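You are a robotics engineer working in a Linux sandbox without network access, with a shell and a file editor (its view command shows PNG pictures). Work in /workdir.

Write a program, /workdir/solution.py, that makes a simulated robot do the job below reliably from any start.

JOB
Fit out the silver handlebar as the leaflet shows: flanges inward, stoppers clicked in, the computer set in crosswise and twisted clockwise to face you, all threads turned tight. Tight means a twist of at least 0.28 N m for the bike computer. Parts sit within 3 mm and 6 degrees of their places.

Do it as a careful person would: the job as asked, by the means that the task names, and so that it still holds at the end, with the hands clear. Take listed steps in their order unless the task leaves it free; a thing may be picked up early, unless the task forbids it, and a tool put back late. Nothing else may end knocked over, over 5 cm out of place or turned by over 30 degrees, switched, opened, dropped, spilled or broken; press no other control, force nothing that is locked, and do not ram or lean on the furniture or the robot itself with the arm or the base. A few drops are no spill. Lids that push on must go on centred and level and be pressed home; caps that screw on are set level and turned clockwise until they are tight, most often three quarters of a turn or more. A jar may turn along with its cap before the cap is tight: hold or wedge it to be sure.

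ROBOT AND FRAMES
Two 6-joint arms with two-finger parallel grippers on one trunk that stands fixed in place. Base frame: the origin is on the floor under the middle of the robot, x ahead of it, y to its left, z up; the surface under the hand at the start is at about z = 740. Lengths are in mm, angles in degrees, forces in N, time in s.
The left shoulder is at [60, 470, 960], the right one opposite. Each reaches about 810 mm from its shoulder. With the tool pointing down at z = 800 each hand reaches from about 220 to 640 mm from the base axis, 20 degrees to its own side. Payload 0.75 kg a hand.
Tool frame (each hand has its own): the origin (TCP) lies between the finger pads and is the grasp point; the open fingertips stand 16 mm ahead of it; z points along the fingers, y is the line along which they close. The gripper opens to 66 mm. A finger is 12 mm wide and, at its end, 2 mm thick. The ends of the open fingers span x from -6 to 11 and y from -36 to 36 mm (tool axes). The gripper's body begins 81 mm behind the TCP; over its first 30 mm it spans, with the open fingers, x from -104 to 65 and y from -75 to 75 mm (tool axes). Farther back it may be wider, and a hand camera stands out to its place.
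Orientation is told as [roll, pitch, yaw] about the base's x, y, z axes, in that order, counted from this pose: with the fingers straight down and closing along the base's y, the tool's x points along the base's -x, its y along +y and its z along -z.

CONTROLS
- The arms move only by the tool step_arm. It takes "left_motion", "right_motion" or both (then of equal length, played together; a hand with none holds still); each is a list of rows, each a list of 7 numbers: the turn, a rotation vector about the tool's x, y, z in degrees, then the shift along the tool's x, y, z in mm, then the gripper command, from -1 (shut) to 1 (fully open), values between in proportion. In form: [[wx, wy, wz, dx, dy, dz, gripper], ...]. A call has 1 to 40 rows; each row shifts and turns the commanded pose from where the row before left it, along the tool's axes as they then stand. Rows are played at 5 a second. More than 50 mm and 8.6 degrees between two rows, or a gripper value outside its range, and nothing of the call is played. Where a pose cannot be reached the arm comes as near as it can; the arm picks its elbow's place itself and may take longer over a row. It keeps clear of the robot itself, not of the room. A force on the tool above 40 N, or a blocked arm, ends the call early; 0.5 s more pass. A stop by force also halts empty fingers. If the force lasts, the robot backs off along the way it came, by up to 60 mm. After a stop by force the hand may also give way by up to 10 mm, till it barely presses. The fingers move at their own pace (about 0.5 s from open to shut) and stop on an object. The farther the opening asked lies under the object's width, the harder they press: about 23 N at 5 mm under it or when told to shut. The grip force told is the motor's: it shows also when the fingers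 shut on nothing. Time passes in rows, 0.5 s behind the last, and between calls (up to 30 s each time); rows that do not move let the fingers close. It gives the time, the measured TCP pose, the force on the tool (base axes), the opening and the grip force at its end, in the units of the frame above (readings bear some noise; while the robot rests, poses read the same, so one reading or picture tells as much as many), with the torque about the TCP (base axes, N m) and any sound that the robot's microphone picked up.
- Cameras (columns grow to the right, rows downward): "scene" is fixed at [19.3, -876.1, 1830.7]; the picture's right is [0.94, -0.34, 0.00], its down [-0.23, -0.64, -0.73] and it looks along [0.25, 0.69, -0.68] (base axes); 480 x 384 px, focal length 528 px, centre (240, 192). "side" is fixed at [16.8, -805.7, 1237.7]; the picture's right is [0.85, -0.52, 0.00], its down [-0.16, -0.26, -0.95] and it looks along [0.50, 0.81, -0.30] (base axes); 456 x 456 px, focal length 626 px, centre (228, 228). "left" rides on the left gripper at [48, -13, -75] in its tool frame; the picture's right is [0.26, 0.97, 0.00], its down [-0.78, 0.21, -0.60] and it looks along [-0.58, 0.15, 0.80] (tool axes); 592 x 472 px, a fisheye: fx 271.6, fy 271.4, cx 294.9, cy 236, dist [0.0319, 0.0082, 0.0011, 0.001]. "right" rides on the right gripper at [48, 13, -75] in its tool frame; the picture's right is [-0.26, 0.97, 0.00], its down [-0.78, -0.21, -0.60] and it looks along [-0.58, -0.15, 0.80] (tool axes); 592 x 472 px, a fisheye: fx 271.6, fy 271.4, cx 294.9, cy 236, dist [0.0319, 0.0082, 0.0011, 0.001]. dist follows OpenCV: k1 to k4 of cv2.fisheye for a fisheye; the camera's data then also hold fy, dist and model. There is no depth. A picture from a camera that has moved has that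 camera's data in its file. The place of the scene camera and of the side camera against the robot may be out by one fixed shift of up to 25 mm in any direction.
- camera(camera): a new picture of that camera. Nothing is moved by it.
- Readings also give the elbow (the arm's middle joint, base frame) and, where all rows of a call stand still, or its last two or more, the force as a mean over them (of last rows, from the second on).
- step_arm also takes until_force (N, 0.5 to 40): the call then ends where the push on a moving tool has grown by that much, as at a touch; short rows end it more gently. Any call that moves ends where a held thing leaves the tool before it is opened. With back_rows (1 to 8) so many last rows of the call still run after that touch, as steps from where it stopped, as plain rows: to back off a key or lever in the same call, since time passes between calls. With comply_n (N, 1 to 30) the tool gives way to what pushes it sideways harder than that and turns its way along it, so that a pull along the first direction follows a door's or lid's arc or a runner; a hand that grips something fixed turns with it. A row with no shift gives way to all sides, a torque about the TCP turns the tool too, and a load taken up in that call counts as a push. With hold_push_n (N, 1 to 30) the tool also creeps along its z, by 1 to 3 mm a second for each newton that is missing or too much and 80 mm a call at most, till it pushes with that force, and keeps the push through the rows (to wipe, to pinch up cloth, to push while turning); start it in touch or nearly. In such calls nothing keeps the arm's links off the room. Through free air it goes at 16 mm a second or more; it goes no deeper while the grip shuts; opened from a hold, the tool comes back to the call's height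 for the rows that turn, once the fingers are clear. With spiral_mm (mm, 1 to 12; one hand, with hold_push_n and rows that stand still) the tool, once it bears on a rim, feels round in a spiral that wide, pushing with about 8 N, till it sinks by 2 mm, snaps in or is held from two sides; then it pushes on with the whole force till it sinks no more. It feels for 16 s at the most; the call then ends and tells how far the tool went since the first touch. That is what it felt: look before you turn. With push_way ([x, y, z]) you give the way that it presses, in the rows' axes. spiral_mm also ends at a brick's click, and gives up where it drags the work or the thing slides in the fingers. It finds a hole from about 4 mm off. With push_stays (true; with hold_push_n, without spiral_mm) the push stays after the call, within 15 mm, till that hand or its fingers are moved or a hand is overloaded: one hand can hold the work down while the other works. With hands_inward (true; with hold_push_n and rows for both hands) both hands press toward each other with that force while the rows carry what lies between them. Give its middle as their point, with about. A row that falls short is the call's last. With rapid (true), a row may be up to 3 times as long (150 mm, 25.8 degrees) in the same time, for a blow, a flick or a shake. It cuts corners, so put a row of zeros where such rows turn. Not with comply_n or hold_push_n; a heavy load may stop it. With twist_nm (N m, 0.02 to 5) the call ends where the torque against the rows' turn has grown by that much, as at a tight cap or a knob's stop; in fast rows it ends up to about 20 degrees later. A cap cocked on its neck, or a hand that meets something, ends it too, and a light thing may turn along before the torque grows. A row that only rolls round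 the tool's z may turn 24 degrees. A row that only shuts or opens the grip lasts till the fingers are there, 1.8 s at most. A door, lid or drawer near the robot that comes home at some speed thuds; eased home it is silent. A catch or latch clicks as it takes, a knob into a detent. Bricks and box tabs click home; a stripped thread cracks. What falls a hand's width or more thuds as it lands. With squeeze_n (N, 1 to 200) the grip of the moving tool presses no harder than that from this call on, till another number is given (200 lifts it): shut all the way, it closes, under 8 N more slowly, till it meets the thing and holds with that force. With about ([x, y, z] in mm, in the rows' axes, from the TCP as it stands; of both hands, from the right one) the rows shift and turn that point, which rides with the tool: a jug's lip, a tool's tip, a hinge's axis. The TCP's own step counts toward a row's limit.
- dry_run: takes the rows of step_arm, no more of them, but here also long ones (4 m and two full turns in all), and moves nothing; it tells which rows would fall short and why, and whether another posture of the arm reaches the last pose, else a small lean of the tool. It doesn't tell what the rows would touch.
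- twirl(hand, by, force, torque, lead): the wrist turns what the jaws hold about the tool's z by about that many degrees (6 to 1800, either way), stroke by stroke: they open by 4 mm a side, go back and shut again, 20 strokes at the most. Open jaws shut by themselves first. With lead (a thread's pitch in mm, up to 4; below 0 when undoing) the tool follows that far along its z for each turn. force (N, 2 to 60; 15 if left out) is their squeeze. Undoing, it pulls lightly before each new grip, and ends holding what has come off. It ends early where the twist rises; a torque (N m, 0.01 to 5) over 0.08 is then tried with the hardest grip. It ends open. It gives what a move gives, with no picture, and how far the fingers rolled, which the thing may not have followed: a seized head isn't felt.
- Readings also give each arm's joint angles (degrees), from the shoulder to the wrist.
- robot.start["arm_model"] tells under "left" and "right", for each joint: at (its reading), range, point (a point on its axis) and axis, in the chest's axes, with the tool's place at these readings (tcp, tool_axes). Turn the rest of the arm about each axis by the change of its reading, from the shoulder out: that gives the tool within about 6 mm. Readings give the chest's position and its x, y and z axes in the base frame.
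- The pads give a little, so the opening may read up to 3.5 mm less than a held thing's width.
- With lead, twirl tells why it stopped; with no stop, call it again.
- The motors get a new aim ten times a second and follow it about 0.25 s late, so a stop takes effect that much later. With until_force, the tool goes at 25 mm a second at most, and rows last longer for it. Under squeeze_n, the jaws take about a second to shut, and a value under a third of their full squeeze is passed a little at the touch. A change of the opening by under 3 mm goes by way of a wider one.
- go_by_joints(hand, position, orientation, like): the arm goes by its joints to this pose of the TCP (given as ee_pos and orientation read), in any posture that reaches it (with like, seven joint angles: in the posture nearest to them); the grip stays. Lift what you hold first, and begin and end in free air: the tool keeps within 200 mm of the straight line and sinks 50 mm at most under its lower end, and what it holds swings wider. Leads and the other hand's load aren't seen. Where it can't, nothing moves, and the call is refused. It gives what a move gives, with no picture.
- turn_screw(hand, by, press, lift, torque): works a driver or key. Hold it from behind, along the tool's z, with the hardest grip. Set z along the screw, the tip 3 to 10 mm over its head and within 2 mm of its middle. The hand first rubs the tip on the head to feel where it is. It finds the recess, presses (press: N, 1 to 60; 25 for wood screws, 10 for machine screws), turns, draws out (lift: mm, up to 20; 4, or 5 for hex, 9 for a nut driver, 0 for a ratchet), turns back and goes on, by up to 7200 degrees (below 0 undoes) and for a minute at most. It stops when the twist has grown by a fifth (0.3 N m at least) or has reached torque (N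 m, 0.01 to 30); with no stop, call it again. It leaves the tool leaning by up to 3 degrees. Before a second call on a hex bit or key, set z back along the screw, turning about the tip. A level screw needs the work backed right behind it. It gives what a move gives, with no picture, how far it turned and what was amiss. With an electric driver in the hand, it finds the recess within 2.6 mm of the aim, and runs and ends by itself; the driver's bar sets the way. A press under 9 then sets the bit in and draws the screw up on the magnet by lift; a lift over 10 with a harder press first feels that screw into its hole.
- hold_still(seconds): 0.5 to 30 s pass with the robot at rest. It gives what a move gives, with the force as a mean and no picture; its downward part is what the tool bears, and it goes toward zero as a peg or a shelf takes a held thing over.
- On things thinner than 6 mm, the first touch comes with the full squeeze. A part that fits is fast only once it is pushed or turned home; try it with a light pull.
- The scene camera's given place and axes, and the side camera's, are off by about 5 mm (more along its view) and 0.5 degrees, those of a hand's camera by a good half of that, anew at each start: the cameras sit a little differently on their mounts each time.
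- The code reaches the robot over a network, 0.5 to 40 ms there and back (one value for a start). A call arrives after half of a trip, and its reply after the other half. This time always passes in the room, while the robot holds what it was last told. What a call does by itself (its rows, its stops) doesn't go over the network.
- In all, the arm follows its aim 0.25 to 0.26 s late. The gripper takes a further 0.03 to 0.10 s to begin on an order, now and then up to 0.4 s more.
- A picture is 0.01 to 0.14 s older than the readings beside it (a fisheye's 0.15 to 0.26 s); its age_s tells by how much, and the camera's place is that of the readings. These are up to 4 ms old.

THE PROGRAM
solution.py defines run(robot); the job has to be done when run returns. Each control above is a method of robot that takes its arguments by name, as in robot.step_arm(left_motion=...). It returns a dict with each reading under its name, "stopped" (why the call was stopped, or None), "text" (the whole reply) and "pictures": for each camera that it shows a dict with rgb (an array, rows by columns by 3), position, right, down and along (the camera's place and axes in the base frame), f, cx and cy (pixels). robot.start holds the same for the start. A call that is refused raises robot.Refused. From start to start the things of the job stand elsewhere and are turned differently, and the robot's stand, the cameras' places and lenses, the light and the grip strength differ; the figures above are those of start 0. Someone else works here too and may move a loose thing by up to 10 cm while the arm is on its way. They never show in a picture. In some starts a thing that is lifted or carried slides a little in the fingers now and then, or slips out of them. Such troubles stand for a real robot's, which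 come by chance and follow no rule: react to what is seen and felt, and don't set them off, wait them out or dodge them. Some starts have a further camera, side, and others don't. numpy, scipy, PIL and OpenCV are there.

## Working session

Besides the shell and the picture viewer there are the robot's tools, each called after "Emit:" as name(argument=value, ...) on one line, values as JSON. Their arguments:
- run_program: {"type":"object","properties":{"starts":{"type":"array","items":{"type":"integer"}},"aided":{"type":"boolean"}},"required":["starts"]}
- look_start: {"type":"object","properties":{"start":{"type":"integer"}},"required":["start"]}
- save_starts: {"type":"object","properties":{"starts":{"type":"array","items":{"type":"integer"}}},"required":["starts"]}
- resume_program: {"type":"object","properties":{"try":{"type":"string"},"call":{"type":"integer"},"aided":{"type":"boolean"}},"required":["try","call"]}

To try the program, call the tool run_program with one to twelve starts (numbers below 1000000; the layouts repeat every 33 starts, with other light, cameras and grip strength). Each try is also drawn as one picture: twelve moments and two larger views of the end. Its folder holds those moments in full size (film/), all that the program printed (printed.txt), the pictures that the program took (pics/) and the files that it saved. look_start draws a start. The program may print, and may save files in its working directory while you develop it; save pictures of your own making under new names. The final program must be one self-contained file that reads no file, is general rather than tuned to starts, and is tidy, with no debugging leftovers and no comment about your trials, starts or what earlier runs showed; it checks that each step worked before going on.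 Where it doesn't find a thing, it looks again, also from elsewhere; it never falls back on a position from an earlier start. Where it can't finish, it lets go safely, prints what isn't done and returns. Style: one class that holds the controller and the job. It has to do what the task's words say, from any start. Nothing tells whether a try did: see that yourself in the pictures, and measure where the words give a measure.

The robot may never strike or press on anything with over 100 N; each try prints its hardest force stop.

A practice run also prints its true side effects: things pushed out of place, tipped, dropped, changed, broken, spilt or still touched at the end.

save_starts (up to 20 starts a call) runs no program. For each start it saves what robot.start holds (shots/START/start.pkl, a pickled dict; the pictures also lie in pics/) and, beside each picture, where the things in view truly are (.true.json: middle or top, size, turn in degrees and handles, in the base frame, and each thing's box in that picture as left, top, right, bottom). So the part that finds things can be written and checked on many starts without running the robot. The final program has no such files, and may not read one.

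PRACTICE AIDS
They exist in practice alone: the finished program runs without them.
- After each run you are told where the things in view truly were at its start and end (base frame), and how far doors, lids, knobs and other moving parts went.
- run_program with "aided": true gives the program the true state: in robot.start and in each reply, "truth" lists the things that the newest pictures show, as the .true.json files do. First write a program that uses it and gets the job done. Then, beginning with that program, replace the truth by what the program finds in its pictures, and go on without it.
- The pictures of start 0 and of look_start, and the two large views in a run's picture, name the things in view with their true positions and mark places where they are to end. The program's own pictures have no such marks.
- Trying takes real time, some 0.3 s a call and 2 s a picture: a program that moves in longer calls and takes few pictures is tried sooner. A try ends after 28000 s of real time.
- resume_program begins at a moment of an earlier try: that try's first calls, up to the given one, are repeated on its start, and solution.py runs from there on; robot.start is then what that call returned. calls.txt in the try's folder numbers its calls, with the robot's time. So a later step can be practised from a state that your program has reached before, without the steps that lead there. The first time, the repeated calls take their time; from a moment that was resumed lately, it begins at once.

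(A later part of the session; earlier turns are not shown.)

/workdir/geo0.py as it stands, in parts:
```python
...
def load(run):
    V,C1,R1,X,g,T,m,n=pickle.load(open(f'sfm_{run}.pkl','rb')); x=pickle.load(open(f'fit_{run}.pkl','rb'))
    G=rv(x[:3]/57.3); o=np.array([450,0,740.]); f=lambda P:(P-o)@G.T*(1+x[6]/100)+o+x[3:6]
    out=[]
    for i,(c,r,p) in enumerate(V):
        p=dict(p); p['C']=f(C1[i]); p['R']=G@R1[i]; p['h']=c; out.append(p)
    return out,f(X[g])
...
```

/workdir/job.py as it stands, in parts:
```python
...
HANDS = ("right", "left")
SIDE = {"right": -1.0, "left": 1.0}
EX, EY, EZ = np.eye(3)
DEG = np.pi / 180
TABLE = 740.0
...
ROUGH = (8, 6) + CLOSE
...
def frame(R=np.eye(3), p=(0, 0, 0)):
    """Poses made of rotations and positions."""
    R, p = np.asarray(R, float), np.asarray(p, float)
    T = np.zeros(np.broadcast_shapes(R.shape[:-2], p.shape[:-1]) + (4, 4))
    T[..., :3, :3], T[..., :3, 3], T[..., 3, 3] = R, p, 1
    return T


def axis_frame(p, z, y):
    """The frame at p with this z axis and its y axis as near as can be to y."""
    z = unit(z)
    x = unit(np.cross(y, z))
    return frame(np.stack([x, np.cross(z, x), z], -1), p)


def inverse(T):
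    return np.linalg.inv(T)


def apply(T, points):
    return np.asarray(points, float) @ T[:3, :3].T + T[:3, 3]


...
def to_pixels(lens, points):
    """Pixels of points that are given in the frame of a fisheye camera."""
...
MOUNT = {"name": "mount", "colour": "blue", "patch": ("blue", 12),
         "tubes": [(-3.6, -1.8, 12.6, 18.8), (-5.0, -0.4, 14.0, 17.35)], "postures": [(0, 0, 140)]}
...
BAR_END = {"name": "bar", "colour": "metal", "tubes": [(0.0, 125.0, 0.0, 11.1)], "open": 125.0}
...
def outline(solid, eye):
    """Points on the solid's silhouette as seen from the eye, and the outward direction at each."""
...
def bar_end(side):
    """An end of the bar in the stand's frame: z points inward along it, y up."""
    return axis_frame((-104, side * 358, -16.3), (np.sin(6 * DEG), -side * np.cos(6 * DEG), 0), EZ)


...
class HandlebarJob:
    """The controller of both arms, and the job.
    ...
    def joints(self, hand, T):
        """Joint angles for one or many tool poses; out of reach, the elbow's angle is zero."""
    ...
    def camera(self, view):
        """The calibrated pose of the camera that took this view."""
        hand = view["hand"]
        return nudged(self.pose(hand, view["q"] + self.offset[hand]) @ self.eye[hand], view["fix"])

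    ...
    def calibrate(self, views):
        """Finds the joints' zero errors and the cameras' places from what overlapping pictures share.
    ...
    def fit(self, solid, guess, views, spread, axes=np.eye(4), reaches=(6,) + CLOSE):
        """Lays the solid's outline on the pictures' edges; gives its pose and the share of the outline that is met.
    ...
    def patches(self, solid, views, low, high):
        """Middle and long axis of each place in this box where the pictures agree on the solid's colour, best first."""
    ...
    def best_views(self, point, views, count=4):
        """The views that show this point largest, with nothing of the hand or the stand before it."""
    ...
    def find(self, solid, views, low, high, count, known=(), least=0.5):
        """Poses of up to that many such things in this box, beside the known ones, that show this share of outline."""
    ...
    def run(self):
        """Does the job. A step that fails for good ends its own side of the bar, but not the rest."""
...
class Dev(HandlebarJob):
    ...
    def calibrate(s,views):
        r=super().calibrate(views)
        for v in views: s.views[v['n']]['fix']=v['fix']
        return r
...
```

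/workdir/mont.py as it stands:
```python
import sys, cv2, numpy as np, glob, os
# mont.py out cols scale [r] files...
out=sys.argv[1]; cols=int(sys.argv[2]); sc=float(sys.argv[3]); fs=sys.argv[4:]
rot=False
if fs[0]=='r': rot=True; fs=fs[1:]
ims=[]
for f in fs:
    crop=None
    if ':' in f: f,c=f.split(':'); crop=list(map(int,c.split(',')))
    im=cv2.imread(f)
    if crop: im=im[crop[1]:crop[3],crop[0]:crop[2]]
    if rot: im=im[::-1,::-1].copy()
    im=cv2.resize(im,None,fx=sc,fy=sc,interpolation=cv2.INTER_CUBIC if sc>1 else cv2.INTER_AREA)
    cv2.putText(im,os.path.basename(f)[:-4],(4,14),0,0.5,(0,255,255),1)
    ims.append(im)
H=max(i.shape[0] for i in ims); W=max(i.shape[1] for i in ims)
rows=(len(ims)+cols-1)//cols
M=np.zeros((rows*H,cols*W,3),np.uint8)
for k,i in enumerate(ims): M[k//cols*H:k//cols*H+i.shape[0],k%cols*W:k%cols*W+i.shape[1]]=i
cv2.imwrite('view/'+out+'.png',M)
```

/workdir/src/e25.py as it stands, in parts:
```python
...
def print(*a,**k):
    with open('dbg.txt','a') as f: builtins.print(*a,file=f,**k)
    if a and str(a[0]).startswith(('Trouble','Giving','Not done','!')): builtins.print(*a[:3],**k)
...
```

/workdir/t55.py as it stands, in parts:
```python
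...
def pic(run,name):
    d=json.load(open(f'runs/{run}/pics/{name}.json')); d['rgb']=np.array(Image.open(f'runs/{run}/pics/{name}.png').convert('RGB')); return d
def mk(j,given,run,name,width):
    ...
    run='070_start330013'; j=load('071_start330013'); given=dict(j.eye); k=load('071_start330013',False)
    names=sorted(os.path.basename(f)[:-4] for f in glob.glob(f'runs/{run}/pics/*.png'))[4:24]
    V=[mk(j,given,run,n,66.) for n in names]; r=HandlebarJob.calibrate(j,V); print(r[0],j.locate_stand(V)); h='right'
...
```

View /workdir/runs/076_start330031/film.png

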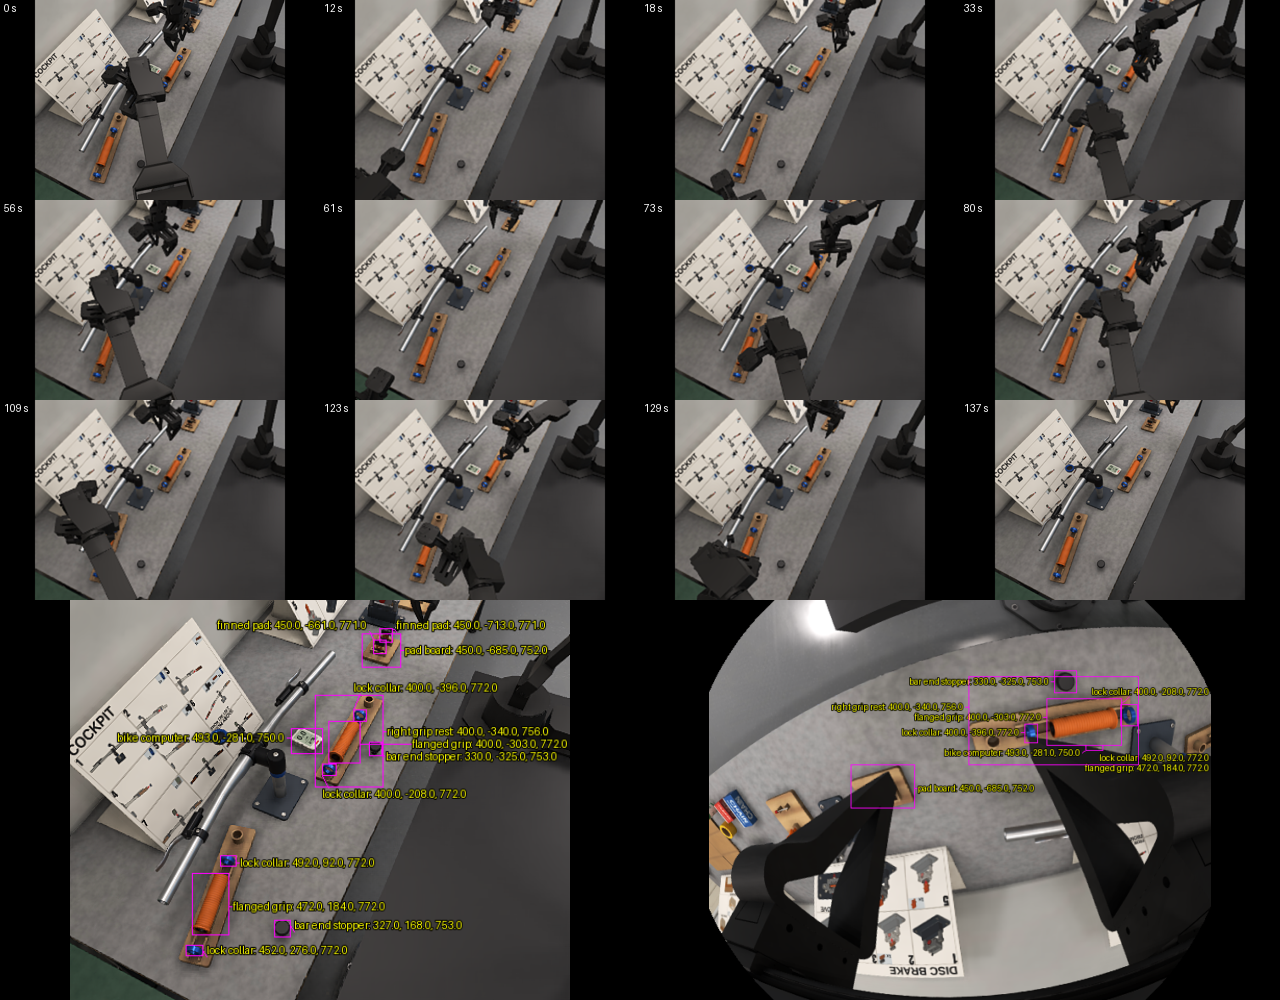

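```bash
cd /workdir; cat t48.py; grep -n "def " solution.py | sed -n 30,120p; awk '/def locate_stand/,/def locate_leaflet/' solution.py
```

```text
from util import *
FakeRobot.Refused=Exception
NAMES={'lock collar':COLLAR,'flanged grip':GRIP,'bar end stopper':STOPPER,'bike computer':COMPUTER}
def things(j):
    out={}
    for L in [v['truth'] for v in j.views[j.first:]]+[j.last]:
        for t in L or []:
            if t['name'] in NAMES and not any(n==t['name'] and np.linalg.norm(np.subtract(c,t['centre']))<8 for n,c in out): out[(t['name'],tuple(t['centre']))]=t
    return list(out.values())
def ev(run):
    j=relink(load(run,False)); th=things(j); V=[dict(v) for v in j.views[j.first:]]
    j.fixed=j.fixed[:-4]; j.survey=lambda *a: V[20:]; j.parts=[]; t0=time.time(); j.take_stock(V[:20]); dt=time.time()-t0; L=[f'{run} stand {j.stand[:2,3].round()} {dt:.0f}s']
    used=set()
    for t in th:
        S=NAMES[t['name']]; c=np.array(t['centre'],float); rel=(c[:2]-j.stand[:2,3]).round()
        cand=[(np.linalg.norm((p['pose'][:3,3]-c)[:2]),k) for k,p in enumerate(j.parts) if p['solid'] is S]
        d,k=min(cand,default=(999,None)); s=f"  {S['name']:8s} rel {rel} z {c[2]:.0f} tilt {t['tilt']:.0f}"
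        if d<14:
            used.add(k); p=j.parts[k]; hand='left' if c[1]>j.stand[1,3] else 'right'
            if S is not COMPUTER:
                seat={'collar':6.2,'grip':67.5,'stopper':-4.4}[S['name']]
                uses={hand:j.grasps(S,lambda h: j.mounting(hand,S,h,seat)[0])}
                a=j.plan_pick(p,uses)['cost']; b=j.plan_relay(p,uses)['cost'] if a>40 else np.nan
                s+=f' found {d:.0f} pick {a:.0f} relay {b:.0f}'+(' STUCK' if np.isinf(a) and np.isinf(b) else '')
            else: s+=' found'
        else: s+=' MISSING'
        L.append(s)
    for k,p in enumerate(j.parts):
        if k not in used: L.append(f"  FALSE {p['solid']['name']} rel {(p['pose'][:2,3]-j.stand[:2,3]).round()} z {p['pose'][2,3]:.0f}")
    return '\n'.join(L)
if __name__=='__main__':
    from multiprocessing import Pool
    with Pool(2) as P: print('\n'.join(P.map(ev,sys.argv[1:])))
313:def balls_of(solid, T):
341:def bar_end(side):
346:def stand_blocks(S):
361:def rest_blocks(G):
385:    def __init__(self, robot):
401:    def learn_arm(self, hand):
421:    def reading(self, hand):
426:    def chain(self, hand, q):
439:    def pose(self, hand, q):
443:    def jacobian(self, hand, q):
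449:    def joints(self, hand, T):
461:    def true_q(self, hand):
465:    def tool(self, hand):
469:    def carried(self, hand):
475:    def take(self, reply):
484:    def check_loads(self):
492:    def play(self, aims):
515:    def spaced(self, hand, waypoints, step=35.0, turn_step=8.0):
526:    def sag(self, hand, q):
534:    def anchor(self, hand):
538:    def follow(self, paths, free=True):
559:    def line(self, hand, T, step=10.0, turn_step=4.0):
567:    def slide(self, hand, T, step=10.0, free=True):
571:    def settle(self, hand, T, within=0.6, tries=6):
579:    def loaded(self, hand, T, force, at):
584:    def press(self, hand, T, force, at):
588:    def relax(self, hand):
592:    def fingers(self, hand, opening):
600:    def view(self, hand, picture):
605:    def look(self, hand, rested=False):
611:    def camera(self, view):
618:    def features(self, view):
630:    def matches(features, cameras, gate):
649:    def match_errors(A, B, rays_a, rays_b):
661:    def calibrate(self, views):
670:        def cameras(x):
678:        def adjust(x, found, on_table, scales):
715:    def unhidden(self, view):
734:    def in_sight(self, view, pixels):
738:    def tints(self, view):
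743:    def balanced(self, view):
750:    def evidence(self, view, colour):
765:    def edges(self, solid, T, view, reach):
798:    def fit(self, solid, guess, views, spread, axes=np.eye(4), reaches=(6,) + CLOSE):
825:    def patches(self, solid, views, low, high):
849:    def best_views(self, point, views, count=4):
862:    def find(self, solid, views, low, high, count, known=(), least=0.5):
883:    def locate_stand(self, views):
901:    def locate_leaflet(self, points):
918:    def obstacles(self, skip=None):
923:    def leeway(self, hand, q):
929:    def gaps(self, hand, q, width, blocks, load=None):
941:    def room(self, hand, q, blocks):
947:    def detours(self, hand, start, goal):
959:    def route(self, hand, goal):
965:        def passable(a, b):
994:    def back_out(self, hand):
1002:    def travel(self, hand, T):
1016:    def strain(self, hand, q):
1022:    def crowding(tips, body):
1027:    def grasp_costs(self, hand, part, tools, prices, margin=0.0):
1057:    def threading(self, hand, in_hand, stations):
1069:    def mounting(self, hand, solid, in_hand, seat):
1078:    def holds(solid, anyhow):
1101:    def grasps(self, solid, price_of, anyhow=False):
1109:    def plan_pick(self, part, uses):
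1119:    def free_places(self, part, pose):
1130:    def plan_relay(self, part, uses):
1161:    def move_both(self, position, yaw, lean):
1167:    def survey(self, poses, shift=(0, 0, 0)):
1178:    def park(self, hand):
1184:    def make_way(self, hand):
1188:    def get_bearings(self):
1203:    def search(self, views, margin, least):
1215:    def neighbours(self, side):
1221:    def take_stock(self, views):
1240:    def refit(self, part, views):
1252:    def pick(self, part, plan):
1285:    def comes_free(self, hand):
1293:    def check_hold(self, hand, view):
1307:    def set_down(self, hand, T, way, opening):
1317:    def lay_aside(self, hand):
1329:    def stage(self, part, uses):
1351:    def on_bar(self, hand, s):
1355:    def station(self, hand, T):
1359:    def sight_end(self, hand):
1369:    def seen_on_bar(self, hand, solid, near, views, play=0.7):
1379:    def locate_on_bar(self, hand, part):
1394:    def offered(self, hand, lined_up, tilt, place):
1400:    def line_up(self, hand, seat, tilt, place):
1418:    def entered(self, hand):
    def locate_stand(self, views):
        """Finds the computer mount and both ends of the bar; tells whether it did."""
        for mount in self.find(MOUNT, views, (450, -300, TABLE + 122), (800, 300, TABLE + 160), 2):
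            for yaw in sorted(np.arange(-30, 30.1, 1.5), key=abs):
                S = frame(about(2, yaw * DEG), mount[:3, 3])
                fits = {}
                for hand in HANDS:
                    guess = S @ bar_end(SIDE[hand])
                    near = self.best_views(apply(guess, 30 * EZ), views)
                    fits[hand] = self.fit(BAR_END, guess, near, (6, 4, 5, 0.5, 1, 0.1), guess, ROUGH)
                if min(share for _, share in fits.values()) > 0.45:
                    self.ends = {hand: T for hand, (T, _) in fits.items()}
                    across = (self.ends["left"] - self.ends["right"])[:3, 3]
                    self.stand = axis_frame(mount[:3, 3], EZ, across)
                    self.stand_blocks = stand_blocks(self.stand)
                    return True
        return False

    def locate_leaflet(self, points):
```

Emit:
save_starts(starts=[330031])

```text
shots/330031: start.pkl, pics/000_scene.true.json, pics/000_right.true.json, pics/000_left.true.json, pics/000_side.true.json
```

```bash
cd /workdir; sed -n 598,916p solution.py; cat util.py | head -60
```

```text
    # ------------------------------------------------------------------ pictures

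    def view(self, hand, picture):
        """A picture of the hand's camera together with the state of the arm."""
        return {"hand": hand, "rgb": np.array(picture["rgb"], np.uint8), "q": self.q[hand].copy(),
                "width": float(self.reply[hand + "_width"]), "lens": self.lens[hand], "fix": np.zeros(6)}

    def look(self, hand, rested=False):
        """A new view from the hand, once it has come to rest."""
        if not rested:
            self.play({hand: [self.aim[hand]]})
        return self.view(hand, self.robot.camera(camera=hand)["pictures"][hand])

    def camera(self, view):
        """The calibrated pose of the camera that took this view."""
        hand = view["hand"]
        return nudged(self.pose(hand, view["q"] + self.offset[hand]) @ self.eye[hand], view["fix"])

    # ------------------------------------------------------------------ self-calibration

    def features(self, view):
        """A picture's features: their rays, their descriptions, and whether they are grey like the table."""
        grey = cv2.cvtColor(view["rgb"], cv2.COLOR_RGB2GRAY)
        usable = cv2.erode(self.unhidden(view), np.ones((13, 13), np.uint8))
        keys, words = cv2.SIFT_create(1500, contrastThreshold=0.008).detectAndCompute(grey, usable)
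        pixels = np.array([k.pt for k in keys]) - 0.25
        colour = sample(cv2.blur(view["rgb"], (9, 9)), pixels[None])[0] + 1.0
        tint = np.log(colour[:, :2] / colour[:, 1:])
        plain = np.linalg.norm(tint - np.median(tint, axis=0), axis=1) < 0.05
        return to_rays(view["lens"], pixels), np.sqrt(words / words.sum(1, keepdims=True)), plain

    @staticmethod
    def matches(features, cameras, gate):
        """Features seen in two pictures: the pictures' numbers, both rays, and whether they are grey."""
        found = []
        for i, (rays_i, words_i, plain) in enumerate(features):
            for j, (rays_j, words_j, _) in enumerate(features[:i]):
                base = cameras[j][:3, 3] - cameras[i][:3, 3]
                if not 15 < np.linalg.norm(base) < 380:
                    continue
                across = unit(np.cross(rays_i @ cameras[i][:3, :3].T, base)) @ cameras[j][:3, :3]
                alike = words_i @ words_j.T
                alike[np.abs(across.astype(np.float32) @ rays_j.T.astype(np.float32)) > gate] = 0
                own, best = np.arange(len(alike)), alike.argmax(1)
                mutual, first = alike.argmax(0)[best] == own, 1 - alike[own, best]
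                alike[own, best] = 0
                good = mutual & (first < 0.55 * (1 - alike.max(1))) & (first < 0.08)
                found += [(i, j, rays_i[k], rays_j[best[k]], plain[k]) for k in own[good]]
        return [np.array(column) for column in zip(*found)]

    @staticmethod
    def match_errors(A, B, rays_a, rays_b):
        """Per match, in radians: how far the rays miss each other and the table; and where they meet."""
        a, b = np.einsum("nij,nj->ni", A[:, :3, :3], rays_a), np.einsum("nij,nj->ni", B[:, :3, :3], rays_b)
        base = B[:, :3, 3] - A[:, :3, 3]
        across_a, across_b = np.cross(a, base), np.cross(b, base)
        miss = (across_a * b).sum(1) / np.sqrt((across_a ** 2).sum(1) + (across_b ** 2).sum(1))
        normal = np.cross(a, b)
        meet = A[:, :3, 3] + a * (-(across_b * normal).sum(1) / (normal ** 2).sum(1))[:, None]
        on_table = A[:, :3, 3] + a * ((TABLE - A[:, 2, 3]) / np.minimum(a[:, 2], -0.05))[:, None]
        height = (np.cross(unit(on_table - B[:, :3, 3]), b) * unit(across_a)).sum(1) / 1.5
        return np.stack([miss, height], 1), meet

    def calibrate(self, views):
        """Finds the joints' zero errors and the cameras' places from what overlapping pictures share.

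        Gives the number of matches that agree with the table's height, and the matched points in the room.
        """
        count = len(views)
        given = dict(self.eye)
        spread = np.r_[np.tile(np.r_[self.ZERO_SPREAD, self.EYE_SPREAD], 2), np.tile(self.VIEW_SPREAD, count)]

        def cameras(x):
            for k, hand in enumerate(HANDS):
                self.offset[hand] = x[12 * k:12 * k + 6]
                self.eye[hand] = nudged(given[hand], x[12 * k + 6:12 * k + 12])
            for view, fix in zip(views, x[24:].reshape(-1, 6)):
                view["fix"] = fix
            return np.array([self.camera(view) for view in views])

        def adjust(x, found, on_table, scales):
            a, b, rays_a, rays_b = found[:4]
            columns = np.concatenate([6 * a[:, None] + np.arange(6), 6 * b[:, None] + np.arange(6)], 1)
            tiny = np.diag([1e-3] * 3 + [1e-6] * 3)
            for scale in scales:
                C = cameras(x)
                chain = np.c_[np.zeros((6 * count, 24)), np.eye(6 * count)]
                for k in range(24):
                    moved = cameras(x + 1e-5 * np.eye(len(x))[k])
                    chain[:, k] = np.concatenate([difference(m, c) for m, c in zip(moved, C)]) / 1e-5
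                errors = self.match_errors(C[a], C[b], rays_a, rays_b)[0]
                J = np.zeros((len(a), 2, 12))
                for k, step in enumerate(tiny):
                    moved = np.array([nudged(c, step) for c in C])
                    J[..., k] = (self.match_errors(moved[a], C[b], rays_a, rays_b)[0] - errors) / step[k]
                    J[..., 6 + k] = (self.match_errors(C[a], moved[b], rays_a, rays_b)[0] - errors) / step[k]
                weight = np.c_[np.ones(len(a)), on_table] / (1 + (errors / scale) ** 2) ** 2 / (1.5 * scale) ** 2
                weight[:, 1] *= np.abs(errors[:, 0]) < 2 * scale
                H, g = np.zeros((6 * count, 6 * count)), np.zeros(6 * count)
                np.add.at(H, (columns[:, :, None], columns[:, None, :]), np.einsum("nri,nr,nrj->nij", J, weight, J))
                np.add.at(g, columns, np.einsum("nri,nr->ni", J, weight * errors))
                x = x - np.linalg.solve(chain.T @ H @ chain + np.diag(spread ** -2), chain.T @ g + x / spread ** 2)
            C = cameras(x)
            return (x,) + self.match_errors(C[a], C[b], rays_a, rays_b)

        features = [self.features(view) for view in views]
        x = np.zeros(len(spread))
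        found = self.matches(features, cameras(x), 0.2)
        x, errors, meet = adjust(x, found, np.zeros(len(found[0])), np.geomspace(0.1, 0.002, 10))
        found = self.matches(features, cameras(x), 0.012)
        x, errors, meet = adjust(x, found, np.zeros(len(found[0])), [0.003, 0.002])
        on_table = found[4] & (np.abs(meet - [470, 0, TABLE]) < [210, 520, 20]).all(1) & (np.abs(errors[:, 0]) < 0.003)
        x, errors, meet = adjust(x, found, on_table, [0.03, 0.015, 0.008, 0.004, 0.002, 0.0015, 0.0015, 0.0015])
        return int((np.abs(errors[on_table]) < 0.003).all(1).sum()), meet[np.abs(errors[:, 0]) < 0.003]

    # ------------------------------------------------------------------ fitting outlines

    def unhidden(self, view):
        """The pixels that show the room rather than the hand or the lens's rim."""
        if "free" not in view:
            lens, eye = view["lens"], self.eye[view["hand"]]
            size = view["rgb"].shape[1::-1]
            grid = np.stack(np.meshgrid(np.linspace(0, size[0], 74), np.linspace(0, size[1], 59)), -1)
            rays = to_rays(lens, grid)
            margin = np.minimum(rays @ eye[2, :3] - 0.2, rays[..., 2] - 0.44).astype(np.float32)
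            free = (cv2.resize(margin, size) > 0).astype(np.uint8)
            for side in (-1, 1):
                for piece in FINGER:
                    corners = apply(inverse(eye), (np.array(piece) + EY * view["width"] / 2) * [1, side, 1])
                    flat = corners[:, :2] / np.maximum(corners[:, 2:], 1)
                    hull = unit(corners[cv2.convexHull(flat.astype(np.float32), returnPoints=False)[:, 0]])
                    edge = np.linspace(hull, np.roll(hull, -1, 0), 8, axis=1).reshape(-1, 3)
                    cv2.fillPoly(free, [np.round(to_pixels(lens, edge)).astype(np.int32)], 0)
            view["free"] = cv2.erode(free, np.ones((5, 5), np.uint8))
        return view["free"]

    def in_sight(self, view, pixels):
        """One for each of these pixels that shows the room, else zero."""
        return sample(cv2.copyMakeBorder(self.unhidden(view), 1, 1, 1, 1, cv2.BORDER_CONSTANT, value=0), pixels + 1)

    def tints(self, view):
        """Colours from all over the picture, and their tints."""
        colours = view["rgb"][::4, ::4][self.unhidden(view)[::4, ::4] > 0] + np.float32(1)
        return colours, np.log(colours[:, :2] / colours[:, 1:])

    def balanced(self, view):
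        """The picture scaled so that the table's grey is one; a clipped channel counts as the brightest."""
        colours, tints = self.tints(view)
        grey = (np.abs(tints - self.cast[view["hand"]]) < 0.06).all(1) & (colours[:, 1] > 45) & (colours.max(1) < 245)
        rgb = view["rgb"] / np.median(colours[grey] if grey.sum() > 50 else colours, axis=0)
        return rgb + np.clip((view["rgb"] - np.float32(240)) / 10, 0, 1) * (rgb.max(2, keepdims=True) - rgb)

    def evidence(self, view, colour):
        """A picture that is the higher the more a pixel has this colour."""
        if colour not in view:
            rgb = view["plain"] if "plain" in view else cv2.GaussianBlur(self.balanced(view), (0, 0), 0.6)
            red, green, blue = np.moveaxis(rgb, -1, 0)
            light = rgb.mean(2)
            view[colour] = {"blue": lambda: np.clip((blue - red) / (light + 0.25), 0, 1),
                            "orange": lambda: np.clip((red - green) / (light + 0.25) - 0.15, 0, 1),
                            "dark": lambda: np.clip(1.2 - 1.2 * rgb.max(2) - 1.5 * np.ptp(rgb, axis=2), 0, 1),
                            "green": lambda: np.clip((8 * green - 4 * (red + blue)) / (light + 0.25), 0, 1),
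                            "display": lambda: np.clip(6 * green - 3 * (red + blue), 0, 1) * (light > 0.8),
                            "plain": lambda: rgb,
                            "metal": lambda: 1.5 * np.log(rgb + 0.2)}[colour]()
        return view[colour]

    def edges(self, solid, T, view, reach):
        """The outline's points in sight: place, direction, mm to the picture's edge, pixels per mm, and contrast."""
        local = inverse(self.camera(view)) @ T
        points, normals = outline(solid, inverse(local)[:3, 3])
        if len(points) < 4:
            return None
        pixels = to_pixels(view["lens"], apply(local, points))
        across = (to_pixels(view["lens"], apply(local, points + 0.1 * normals)) - pixels) / 0.1
        scale = np.linalg.norm(across, axis=1)
        seen = self.in_sight(view, pixels[:, None] + unit(across)[:, None] * np.array([[-2], [2]])).min(1) > 0
        if seen.sum() < 4:
            return None
        points, normals, pixels, across, scale = (a[seen] for a in (points, normals, pixels, across, scale))
        half = int(np.ceil(2 * np.clip(reach * np.median(scale), 1.5, 30)))
        steps = np.arange(-half - 6, half + 7) / 2
        probes = pixels[:, None] + steps[:, None] * unit(across)[:, None]
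        sideways = unit(across)[:, None, ::-1] * [1, -1]
        fall, change = (np.mean([sample(image, probes + k * sideways) for k in (-1, 0, 1)], axis=0)
                        for image in (self.evidence(view, solid["colour"]), self.evidence(view, "plain")))
        fall, change = fall[:, :-4] - fall[:, 4:], change[:, :-4] - change[:, 4:]
        if fall.ndim == 3:
            fall = np.linalg.norm(fall - gaussian_filter1d(fall, 4, axis=1), axis=2)
        fall = fall * (minimum_filter1d(self.in_sight(view, probes), 5, axis=1)[:, 2:-2] > 0)
        fall = (fall * (fall >= maximum_filter1d(fall, 3, axis=1)))[:, 4:-4]
        rows, best = np.arange(len(fall)), (fall / (1 + (2 * steps[6:-6] / half) ** 2)).argmax(1)
        # The colour score finds the edge; the plain colours, which blur evenly, place it.
        near = change[rows[:, None], best[:, None] + np.arange(1, 8)]
        near = (near * unit(near[:, 2:5].sum(1))[:, None]).sum(2)
        peak = near[:, 1:-1].argmax(1)
        before, top, after = (near[rows, peak + k] for k in range(3))
        between = np.clip((after - before) / np.maximum(2 * top - before - after, 1e-6), -1, 1) / 2
        return points, normals, (steps[6:-6][best] + (peak - 2 + between) / 2) / scale, scale, fall[rows, best]

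    def fit(self, solid, guess, views, spread, axes=np.eye(4), reaches=(6,) + CLOSE):
        """Lays the solid's outline on the pictures' edges; gives its pose and the share of the outline that is met.

        spread holds the guess's uncertainty along and about the axes of that frame, in mm and degrees.
        """
        T, share = guess, 0.0
        own = np.kron(np.eye(2), axes[:3, :3].T @ guess[:3, :3])
        firmness = own.T @ np.diag((np.array(spread) * np.repeat([1, DEG], 3)) ** -2.0) @ own
        for reach in reaches:
            found = [self.edges(shape, T, view, reach) for shape in solid.get("marks", [solid]) for view in views]
            found = [edges for edges in found if edges]
            if not found:
                return guess, 0.0
            points, normals, off, scale, contrast = (np.concatenate(column) for column in zip(*found))
            J = np.c_[normals, np.cross(points, normals)]
            trust = np.clip(contrast / 0.15, 0, 1) ** 2 * (contrast > 0.03)
            noise = np.maximum(0.5 / scale + 0.1, reach / 4)
            gone, x = difference(inverse(guess) @ T, np.eye(4)), np.zeros(6)
            for width in (3, 2, 1.5, 1.5):
                weight = trust / (1 + ((off - J @ x) / (width * noise)) ** 2) ** 2 / (8 * noise ** 2)
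                x = np.linalg.solve(J.T @ (J * weight[:, None]) + firmness, J.T @ (weight * off) - firmness @ gone)
            T = T @ nudged(np.eye(4), x)
            share = (trust * (np.abs(off - J @ x) < 2 * noise)).sum() / max(len(off), 25)
        return T, share

    # ------------------------------------------------------------------ finding things

    def patches(self, solid, views, low, high):
        """Middle and long axis of each place in this box where the pictures agree on the solid's colour, best first."""
        colour, radius = solid["patch"]
        xs, ys, zs = (np.arange(a, b, step) for a, b, step in zip(low, high, (3, 3, 8)))
        points = np.stack(np.meshgrid(zs, xs, ys, indexing="ij"), -1)[..., [1, 2, 0]]
        total, weights = np.zeros(points.shape[:3]), np.full(points.shape[:3], 0.02)
        for view in views:
            local = apply(inverse(self.camera(view)), points).astype(np.float32)
            pixels = to_pixels(view["lens"], local)
            weight = self.in_sight(view, pixels) * (200 / np.linalg.norm(local, axis=-1)) ** 3
            total += weight * sample(self.evidence(view, colour), pixels)
            weights += weight
        mean = total / weights
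        score = gaussian_filter(mean, (0, radius / 3, radius / 3)) - gaussian_filter(mean, (0, radius, radius))
        tops = np.argwhere((score == maximum_filter(score, (9, int(radius * 2.5), int(radius * 2.5)))) & (score > 0.1))
        found = []
        for k, i, j in tops[np.argsort(-score[tuple(tops.T)])]:
            near = np.linalg.norm(points[k] - points[k, i, j], axis=-1) < max(4 * radius, 7 * radius - 21)
            pieces = label(near & (gaussian_filter(mean[k], 1) > 0.6 * gaussian_filter(mean[k], radius / 3)[i, j]))[0]
            inside = points[k][(pieces == pieces[i, j]) & near]
            long = np.linalg.eigh(np.cov(inside[:, :2].T))[1][:, 1]
            found.append((inside.mean(0) if radius > 10 else points[k, i, j], np.arctan2(long[1], long[0])))
        return found

    def best_views(self, point, views, count=4):
        """The views that show this point largest, with nothing of the hand or the stand before it."""
        scores = []
        for view in views:
            camera = self.camera(view)
            local = apply(inverse(camera), point + 12 * np.vstack([np.eye(3), -np.eye(3)]))
            seen = self.in_sight(view, to_pixels(view["lens"], local)[None]).mean()
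            way = camera[:3, 3] - point
            sightline = point + unit(way) * np.arange(45, np.linalg.norm(way), 8)[:, None]
            hidden = distances(self.stand_blocks, sightline).min() < 4
            scores.append(seen ** 2 * (0.3 if hidden else 1) / np.linalg.norm(way))
        return [views[k] for k in np.argsort(scores)[::-1][:count] if scores[k] > 0.4 * max(scores)]

    def find(self, solid, views, low, high, count, known=(), least=0.5):
        """Poses of up to that many such things in this box, beside the known ones, that show this share of outline."""
        found = []
        for middle, long in self.patches(solid, views, low, high)[:count + len(known) + 6]:
            if any(np.linalg.norm(middle - T[:3, 3]) < 20 for T in [*known, *(T for T, _ in found)]):
                continue
            near = self.best_views(middle, views)
            best, share = None, 0.0
            for tilt, yaw, height in solid["postures"]:
                guess = frame(about(2, long + yaw * DEG) @ about(1, tilt * DEG), (*middle[:2], TABLE + height))
                T, met = self.fit(solid, guess, near, (6, 6, 6, 2, 2, 20), reaches=ROUGH)
                if met > share:
                    best, share = T, met
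                if share > 0.85 and (solid not in (GRIP, COMPUTER) or yaw > 90):
                    break
            if share > least and all(np.linalg.norm((best - T)[:3, 3]) > 8 for T in known):
                found.append((best, share))
            if sum(share > 0.75 for _, share in found) == count:
                break
        return [T for T, _ in sorted(found, key=lambda entry: -entry[1])[:count]]

    def locate_stand(self, views):
        """Finds the computer mount and both ends of the bar; tells whether it did."""
        for mount in self.find(MOUNT, views, (450, -300, TABLE + 122), (800, 300, TABLE + 160), 2):
            for yaw in sorted(np.arange(-30, 30.1, 1.5), key=abs):
                S = frame(about(2, yaw * DEG), mount[:3, 3])
                fits = {}
                for hand in HANDS:
                    guess = S @ bar_end(SIDE[hand])
                    near = self.best_views(apply(guess, 30 * EZ), views)
                    fits[hand] = self.fit(BAR_END, guess, near, (6, 4, 5, 0.5, 1, 0.1), guess, ROUGH)
                if min(share for _, share in fits.values()) > 0.45:
                    self.ends = {hand: T for hand, (T, _) in fits.items()}
                    across = (self.ends["left"] - self.ends["right"])[:3, 3]
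                    self.stand = axis_frame(mount[:3, 3], EZ, across)
                    self.stand_blocks = stand_blocks(self.stand)
                    return True
        return False

    def locate_leaflet(self, points):
        """The leaflet behind the bar as an obstacle, from matched points; without them, as near as it can stand."""
        local = apply(inverse(self.stand), points)
        local = local[(np.abs(local - (90, 0, 0)) < (170, 340, 120)).all(1)]
        best, middle, slope = 15, np.array([45.0, 0, 0]), about(1, -54 * DEG)
        for yaw in np.arange(-24, 24.1, 2) * DEG:
            R = about(2, yaw) @ about(1, -54 * DEG)
            depth = local @ R[:, 2]
            for level in np.arange(-130, -15, 4):
                flat = np.abs(depth - level) < 5
                if flat.sum() > best:
                    best, slope = flat.sum(), R
                    middle = R @ [0, np.percentile(local[flat] @ R[:, 1], (3, 97)).mean(), level]
        return block(self.stand @ frame(slope, middle) @ frame(p=(0, 0, -30)), (230, 250, 33))

    # ------------------------------------------------------------------ planning
import os; os.environ.setdefault('OMP_NUM_THREADS','1'); os.environ.setdefault('OPENBLAS_NUM_THREADS','1')
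from job import *
import re, glob, json, sys
import __main__; __main__.Refused=type("Refused",(Exception,),{})
class FakeRobot:
    def __init__(s,start): s.start=start
def load(run,fresh=True,name="log"):
    d=pickle.load(open(f'/workdir/runs/{run}/{name}.pkl','rb'))
    j=Dev(FakeRobot(d["start"]))
    if fresh: j.views=d['views']; j.hist=d['hist']
    else:
        j.__dict__.update(d)
        if 'mount' in d: j.eye=d['mount']
    return j
def truth(n):
    th={}
    for f in glob.glob(f'/workdir/shots/{n%33}/pics/*.true.json'):
        for t in json.load(open(f))['things']: th[(t['name'],tuple(t['centre']))]=t
    return list(th.values())
def show(ims,cols,name='a',sc=1):
    ims=[cv2.resize(i,None,fx=sc,fy=sc,interpolation=cv2.INTER_AREA if sc<1 else cv2.INTER_CUBIC) if sc!=1 else i for i in ims]
    H=max(i.shape[0] for i in ims); W=max(i.shape[1] for i in ims); rows=(len(ims)+cols-1)//cols
    M=np.zeros((rows*H,cols*W,3),np.uint8)
    for k,i in enumerate(ims): M[k//cols*H:k//cols*H+i.shape[0],k%cols*W:k%cols*W+i.shape[1]]=i if i.ndim==3 else i[...,None]
    cv2.imwrite(f'/workdir/view/{name}.png',M[:,:,::-1])
def loadcal(run):
    j=load(run); j.offset,j.mount,fx=pickle.load(open(f'/workdir/cal_{run}.pkl','rb'))
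    for v,f in zip(j.views,fx): v['fix']=f
    return j
def bright(im,g=0.55): return (255*(im/255.)**g).astype(np.uint8)
def overlay(j,solid,T,v,size=None,sc=3,g=0.7,pad=15,im=None):
    L=inverse(j.camera(v))@T; P,N=outline(solid,inverse(L)[:3,3]); px=to_pixels(v['lens'],apply(L,P))
    lo=np.maximum(px.min(0)-pad,0).astype(int); hi=np.minimum(px.max(0)+pad,[591,471]).astype(int)
    if (hi-lo).min()<8: return None
    if size: sc=size/(hi-lo).max()
    im=cv2.resize((bright(v['rgb'],g) if im is None else im)[lo[1]:hi[1],lo[0]:hi[0]],None,fx=sc,fy=sc,interpolation=cv2.INTER_CUBIC)
    for p in (px-lo+.5)*sc-.5: cv2.circle(im,(int(p[0]*8),int(p[1]*8)),8,(0,255,0),-1,cv2.LINE_AA,3)
    cv2.putText(im,str(v.get('n','')),(2,12),0,.45,(255,255,0),1)
    return im
def load5(run):
    import geo0
    V,X=geo0.load(run); j=loadcal('006_start13'); j.views=[]
    for n,p in enumerate(V):
        j.views.append({'hand':p['h'],'rgb':np.array(p['rgb']),'width':66.,'lens':j.lens['left'],'pose':frame(p['R'],p['C']),'n':n})
    j.camera=lambda v:v['pose']
    return j
def tposes(things):
    out=[]
    for t in things:
        c=np.array(t['centre'],float); y=t['yaw']*DEG
        if abs(c[1])>560: continue
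        ax=np.array([-np.sin(y),np.cos(y),0])
        if t['name']=='lock collar': out.append(('collar',COLLAR,axis_frame(c,ax,EZ)))
        if t['name']=='flanged grip': out.append(('grip',GRIP,axis_frame(c,ax,EZ)))
        if t['name']=='bar end stopper': out.append(('stopper',STOPPER,axis_frame(c+[0,0,9],-EZ,EY)))
        if t['name']=='bike computer': out.append(('computer',COMPUTER,frame(about(2,y+np.pi/2),c+[0,0,10])))
    return out
def nearest(j,solid,T,n=4,views=None):
    sc=[]
    for v in views or j.views:
```

```bash
cd /workdir; cat > t61.py <<'E'
import os; os.environ.setdefault('OMP_NUM_THREADS','1'); os.environ.setdefault('OPENBLAS_NUM_THREADS','1')
import pickle, json, glob, sys, importlib, time
from PIL import Image
M=importlib.import_module(os.environ.get('MOD','solution')); globals().update({k:v for k,v in vars(M).items() if not k.startswith('__')})
class FR:
    Refused=type("Refused",(Exception,),{})
    def __init__(s,start): s.start=start
def pic(run,name):
    d=json.load(open(f'runs/{run}/pics/{name}.json')); d['rgb']=np.array(Image.open(f'runs/{run}/pics/{name}.png').convert('RGB')); return d
def mk(j,given,run,name,width=66.):
    h=name[4:]; p=pic(run,name); C=axis_frame(p['position'],p['along'],p['down'])
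    return {'hand':h,'rgb':p['rgb'],'q':j.joints(h,C@inverse(given[h])),'width':width,'lens':j.lens[h],'fix':np.zeros(6),'n':int(name[:3])}
def setup(run,n=20):
    j=HandlebarJob(FR(pickle.load(open(f'shots/{run.split("start")[1]}/start.pkl','rb')))); given=dict(j.eye)
    names=[x for x in sorted(os.path.basename(f)[:-4] for f in glob.glob(f'runs/{run}/pics/*.png')) if not x.startswith('000')][:n]
    return j,given,[mk(j,given,run,x) for x in names]
def show(ims,cols,name='a',sc=1):
    ims=[cv2.resize(i,None,fx=sc,fy=sc,interpolation=cv2.INTER_AREA if sc<1 else cv2.INTER_CUBIC) if sc!=1 else i for i in ims if i is not None]
    H=max(i.shape[0] for i in ims); W=max(i.shape[1] for i in ims); rows=(len(ims)+cols-1)//cols
    A=np.zeros((rows*H,cols*W,3),np.uint8)
    for k,i in enumerate(ims): A[k//cols*H:k//cols*H+i.shape[0],k%cols*W:k%cols*W+i.shape[1]]=i if i.ndim==3 else i[...,None]
    cv2.imwrite(f'/workdir/view/{name}.png',A[:,:,::-1])
def bright(im,g=0.55): return (255*(im/255.)**g).astype(np.uint8)
def overlay(j,solid,T,v,size=None,sc=3,g=0.7,pad=15,im=None):
    L=inverse(j.camera(v))@T; P,N=outline(solid,inverse(L)[:3,3]); px=to_pixels(v['lens'],apply(L,P))
    lo=np.maximum(px.min(0)-pad,0).astype(int); hi=np.minimum(px.max(0)+pad,[591,471]).astype(int)
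    if (hi-lo).min()<8: return None
    if size: sc=size/(hi-lo).max()
    im=cv2.resize((bright(v['rgb'],g) if im is None else im)[lo[1]:hi[1],lo[0]:hi[0]],None,fx=sc,fy=sc,interpolation=cv2.INTER_CUBIC)
    for p in (px-lo+.5)*sc-.5: cv2.circle(im,(int(p[0]*8),int(p[1]*8)),8,(0,255,0),-1,cv2.LINE_AA,3)
    cv2.putText(im,str(v.get('n','')),(2,12),0,.45,(255,255,0),1)
    return im
np.set_printoptions(precision=2,suppress=True,linewidth=160)
if __name__=='__main__':
    j,given,A=setup('076_start330031',60)
    for V in (A[:20],A[:40]):
        j.eye=dict(given); r=j.calibrate(V); print('agree',r[0],{h:j.offset[h]/DEG for h in HANDS},j.cast)
        lo,hi=(450,-300,TABLE+122),(800,300,TABLE+160)
        print('patches',[m for m,_ in j.patches(MOUNT,V,lo,hi)])
        print('found',[T[:3,3] for T in j.find(MOUNT,V,lo,hi,2)])
        S=frame(p=(620,-115,880)); near=j.best_views(S[:3,3],V); T,sh=j.fit(MOUNT,S,near,(6,6,6,2,2,20),reaches=ROUGH); print('mount',T[:3,3],sh)
        ims=[overlay(j,MOUNT,T,v,300) for v in near]
        for h in HANDS:
            g=S@bar_end(SIDE[h]); near=j.best_views(apply(g,30*EZ),V); T,sh=j.fit(BAR_END,g,near,(6,4,5,.5,1,.1),g,ROUGH); print(h,g[:3,3],T[:3,3],sh)
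            ims+=[overlay(j,BAR_END,T,v,300) for v in near]
        if len(V)==20: show(ims,4)
E
time python3 t61.py
```

```text
agree 684 {'right': array([-0.17, -0.3 , -0.1 ,  3.04,  0.98,  0.77]), 'left': array([-0.06,  0.06, -0.01, -0.18, -1.17,  2.3 ])} {'right': array([0.02, 0.  ], dtype=float32), 'left': array([0.02, 0.04], dtype=float32)}
patches [array([ 612.19, -104.81,  878.  ])]
found [array([ 613.84, -104.08,  880.83])]
mount [ 613.84 -104.14  880.8 ] 0.7509478
right [ 516.  -473.   863.7] [ 512.25 -474.76  866.12] 0.034582842
left [516.  243.  863.7] [516.73 242.07 865.41] 0.8547589
agree 3678 {'right': array([-0.43, -0.6 ,  0.24,  3.02,  0.8 ,  0.67]), 'left': array([-0.37,  0.09,  0.09, -0.18, -1.22,  2.28])} {'right': array([0.02, 0.  ], dtype=float32), 'left': array([0.02, 0.04], dtype=float32)}
patches [array([ 613.97, -107.24,  878.  ])]
found [array([ 616.06, -106.22,  881.08])]
mount [ 615.82 -106.28  881.3 ] 0.7886705
right [ 516.  -473.   863.7] [ 513.06 -472.69  864.39] 0.029071886
left [516.  243.  863.7] [515.7  240.29 863.98] 0.91140133
real	0m14.975s
user	0m14.706s
sys	0m1.215s
```

View /workdir/view/a.png

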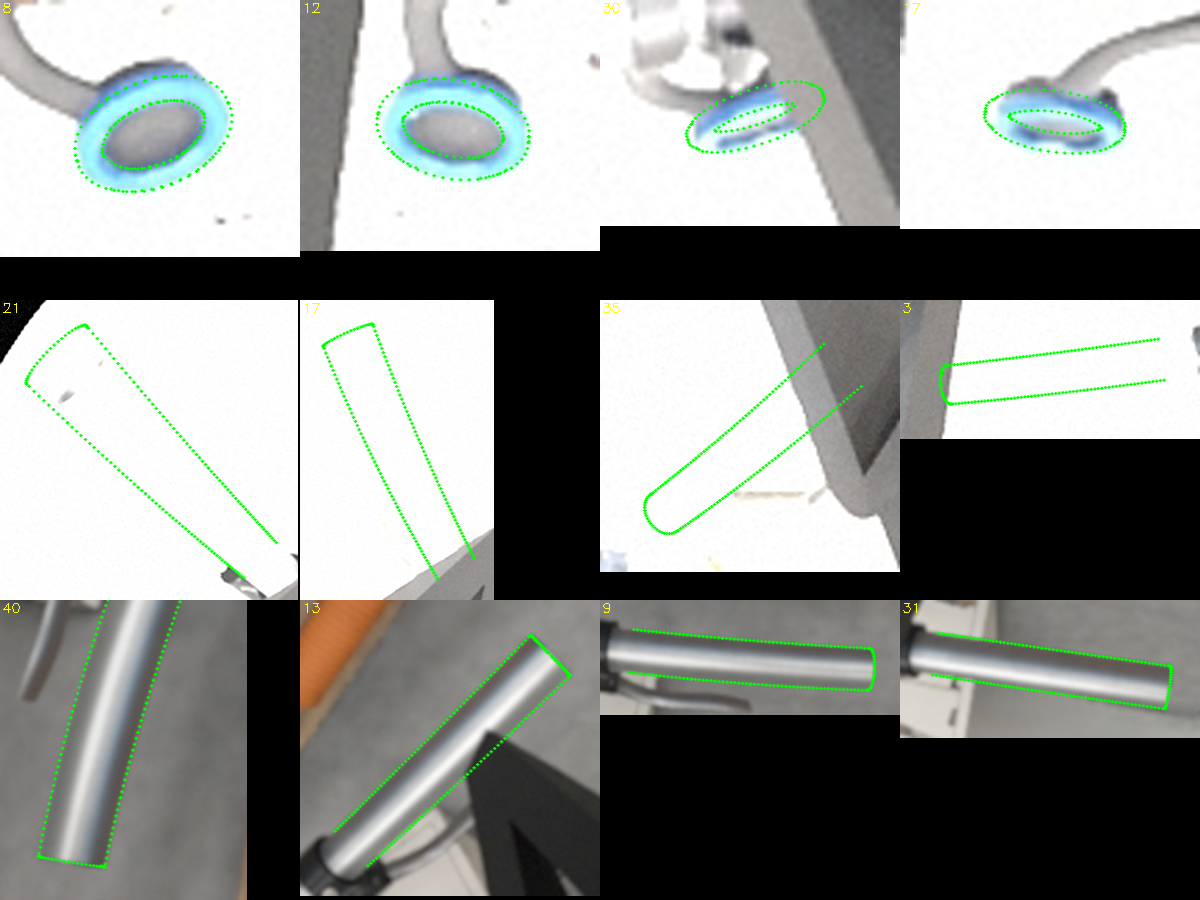

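```bash
cd /workdir; python3 - <<'E'
import glob,cv2,numpy as np,os,json
for h in ('right','left'):
    print(h,[(os.path.basename(f)[:3],int(np.median(cv2.imread(f))),int(cv2.imread(f).mean()),round(float((cv2.imread(f).min(2)>248).mean()),2)) for f in sorted(glob.glob(f'runs/076_start330031/pics/*_{h}.png'))])
print(open('runs/076_start330031/pics/003_right.json').read()[:800])
E
p=runs/076_start330031/pics; python3 mont.py a 4 0.6 r $p/000_right.png $p/003_right.png $p/008_right.png $p/021_right.png $p/050_right.png $p/077_right.png $p/110_right.png $p/137_right.png
```

```text
right [('000', 252, 193, 0.58), ('003', 252, 198, 0.59), ('008', 252, 187, 0.54), ('012', 251, 189, 0.52), ('017', 252, 191, 0.54), ('021', 252, 192, 0.56), ('026', 253, 199, 0.6), ('030', 253, 194, 0.59), ('035', 251, 188, 0.52), ('039', 251, 186, 0.51), ('044', 247, 187, 0.48), ('050', 252, 196, 0.58), ('054', 252, 191, 0.54), ('059', 251, 190, 0.52), ('063', 252, 194, 0.54), ('068', 252, 191, 0.55), ('073', 252, 193, 0.56), ('077', 253, 195, 0.59), ('082', 247, 183, 0.46), ('086', 248, 184, 0.48), ('091', 249, 190, 0.49), ('097', 253, 199, 0.61), ('101', 252, 196, 0.57), ('106', 252, 190, 0.53), ('110', 252, 193, 0.54), ('115', 252, 191, 0.55), ('119', 252, 195, 0.59), ('124', 253, 195, 0.6), ('128', 250, 184, 0.49), ('133', 251, 189, 0.51), ('137', 249, 189, 0.49)]
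left [('000', 83, 82, 0.0), ('004', 57, 66, 0.0), ('009', 67, 69, 0.0), ('013', 73, 79, 0.0), ('018', 51, 58, 0.0), ('022', 62, 70, 0.0), ('027', 62, 71, 0.0), ('031', 90, 82, 0.0), ('036', 52, 57, 0.0), ('040', 51, 54, 0.0), ('045', 50, 60, 0.0), ('051', 55, 65, 0.0), ('055', 68, 74, 0.0), ('060', 64, 72, 0.0), ('064', 53, 62, 0.0), ('069', 74, 78, 0.0), ('074', 64, 73, 0.0), ('078', 79, 73, 0.0), ('083', 53, 57, 0.0), ('087', 53, 56, 0.0), ('092', 56, 67, 0.0), ('098', 60, 70, 0.0), ('102', 61, 68, 0.0), ('107', 72, 84, 0.0), ('111', 51, 60, 0.0), ('116', 63, 75, 0.0), ('120', 61, 68, 0.0), ('125', 74, 76, 0.0), ('129', 53, 59, 0.0), ('134', 51, 54, 0.0), ('138', 50, 59, 0.0)]
{"position": [281.6, -287.0, 1112.7], "right": [0.2536, 0.9673, -0.0074], "down": [0.7814, -0.2004, 0.591], "along": [0.5702, -0.1556, -0.8066], "f": 271.6, "cx": 294.9, "cy": 236.0, "fy": 271.4, "dist": [0.0319, 0.0082, 0.0011, 0.001], "model": "fisheye", "age_s": 0.21}
```

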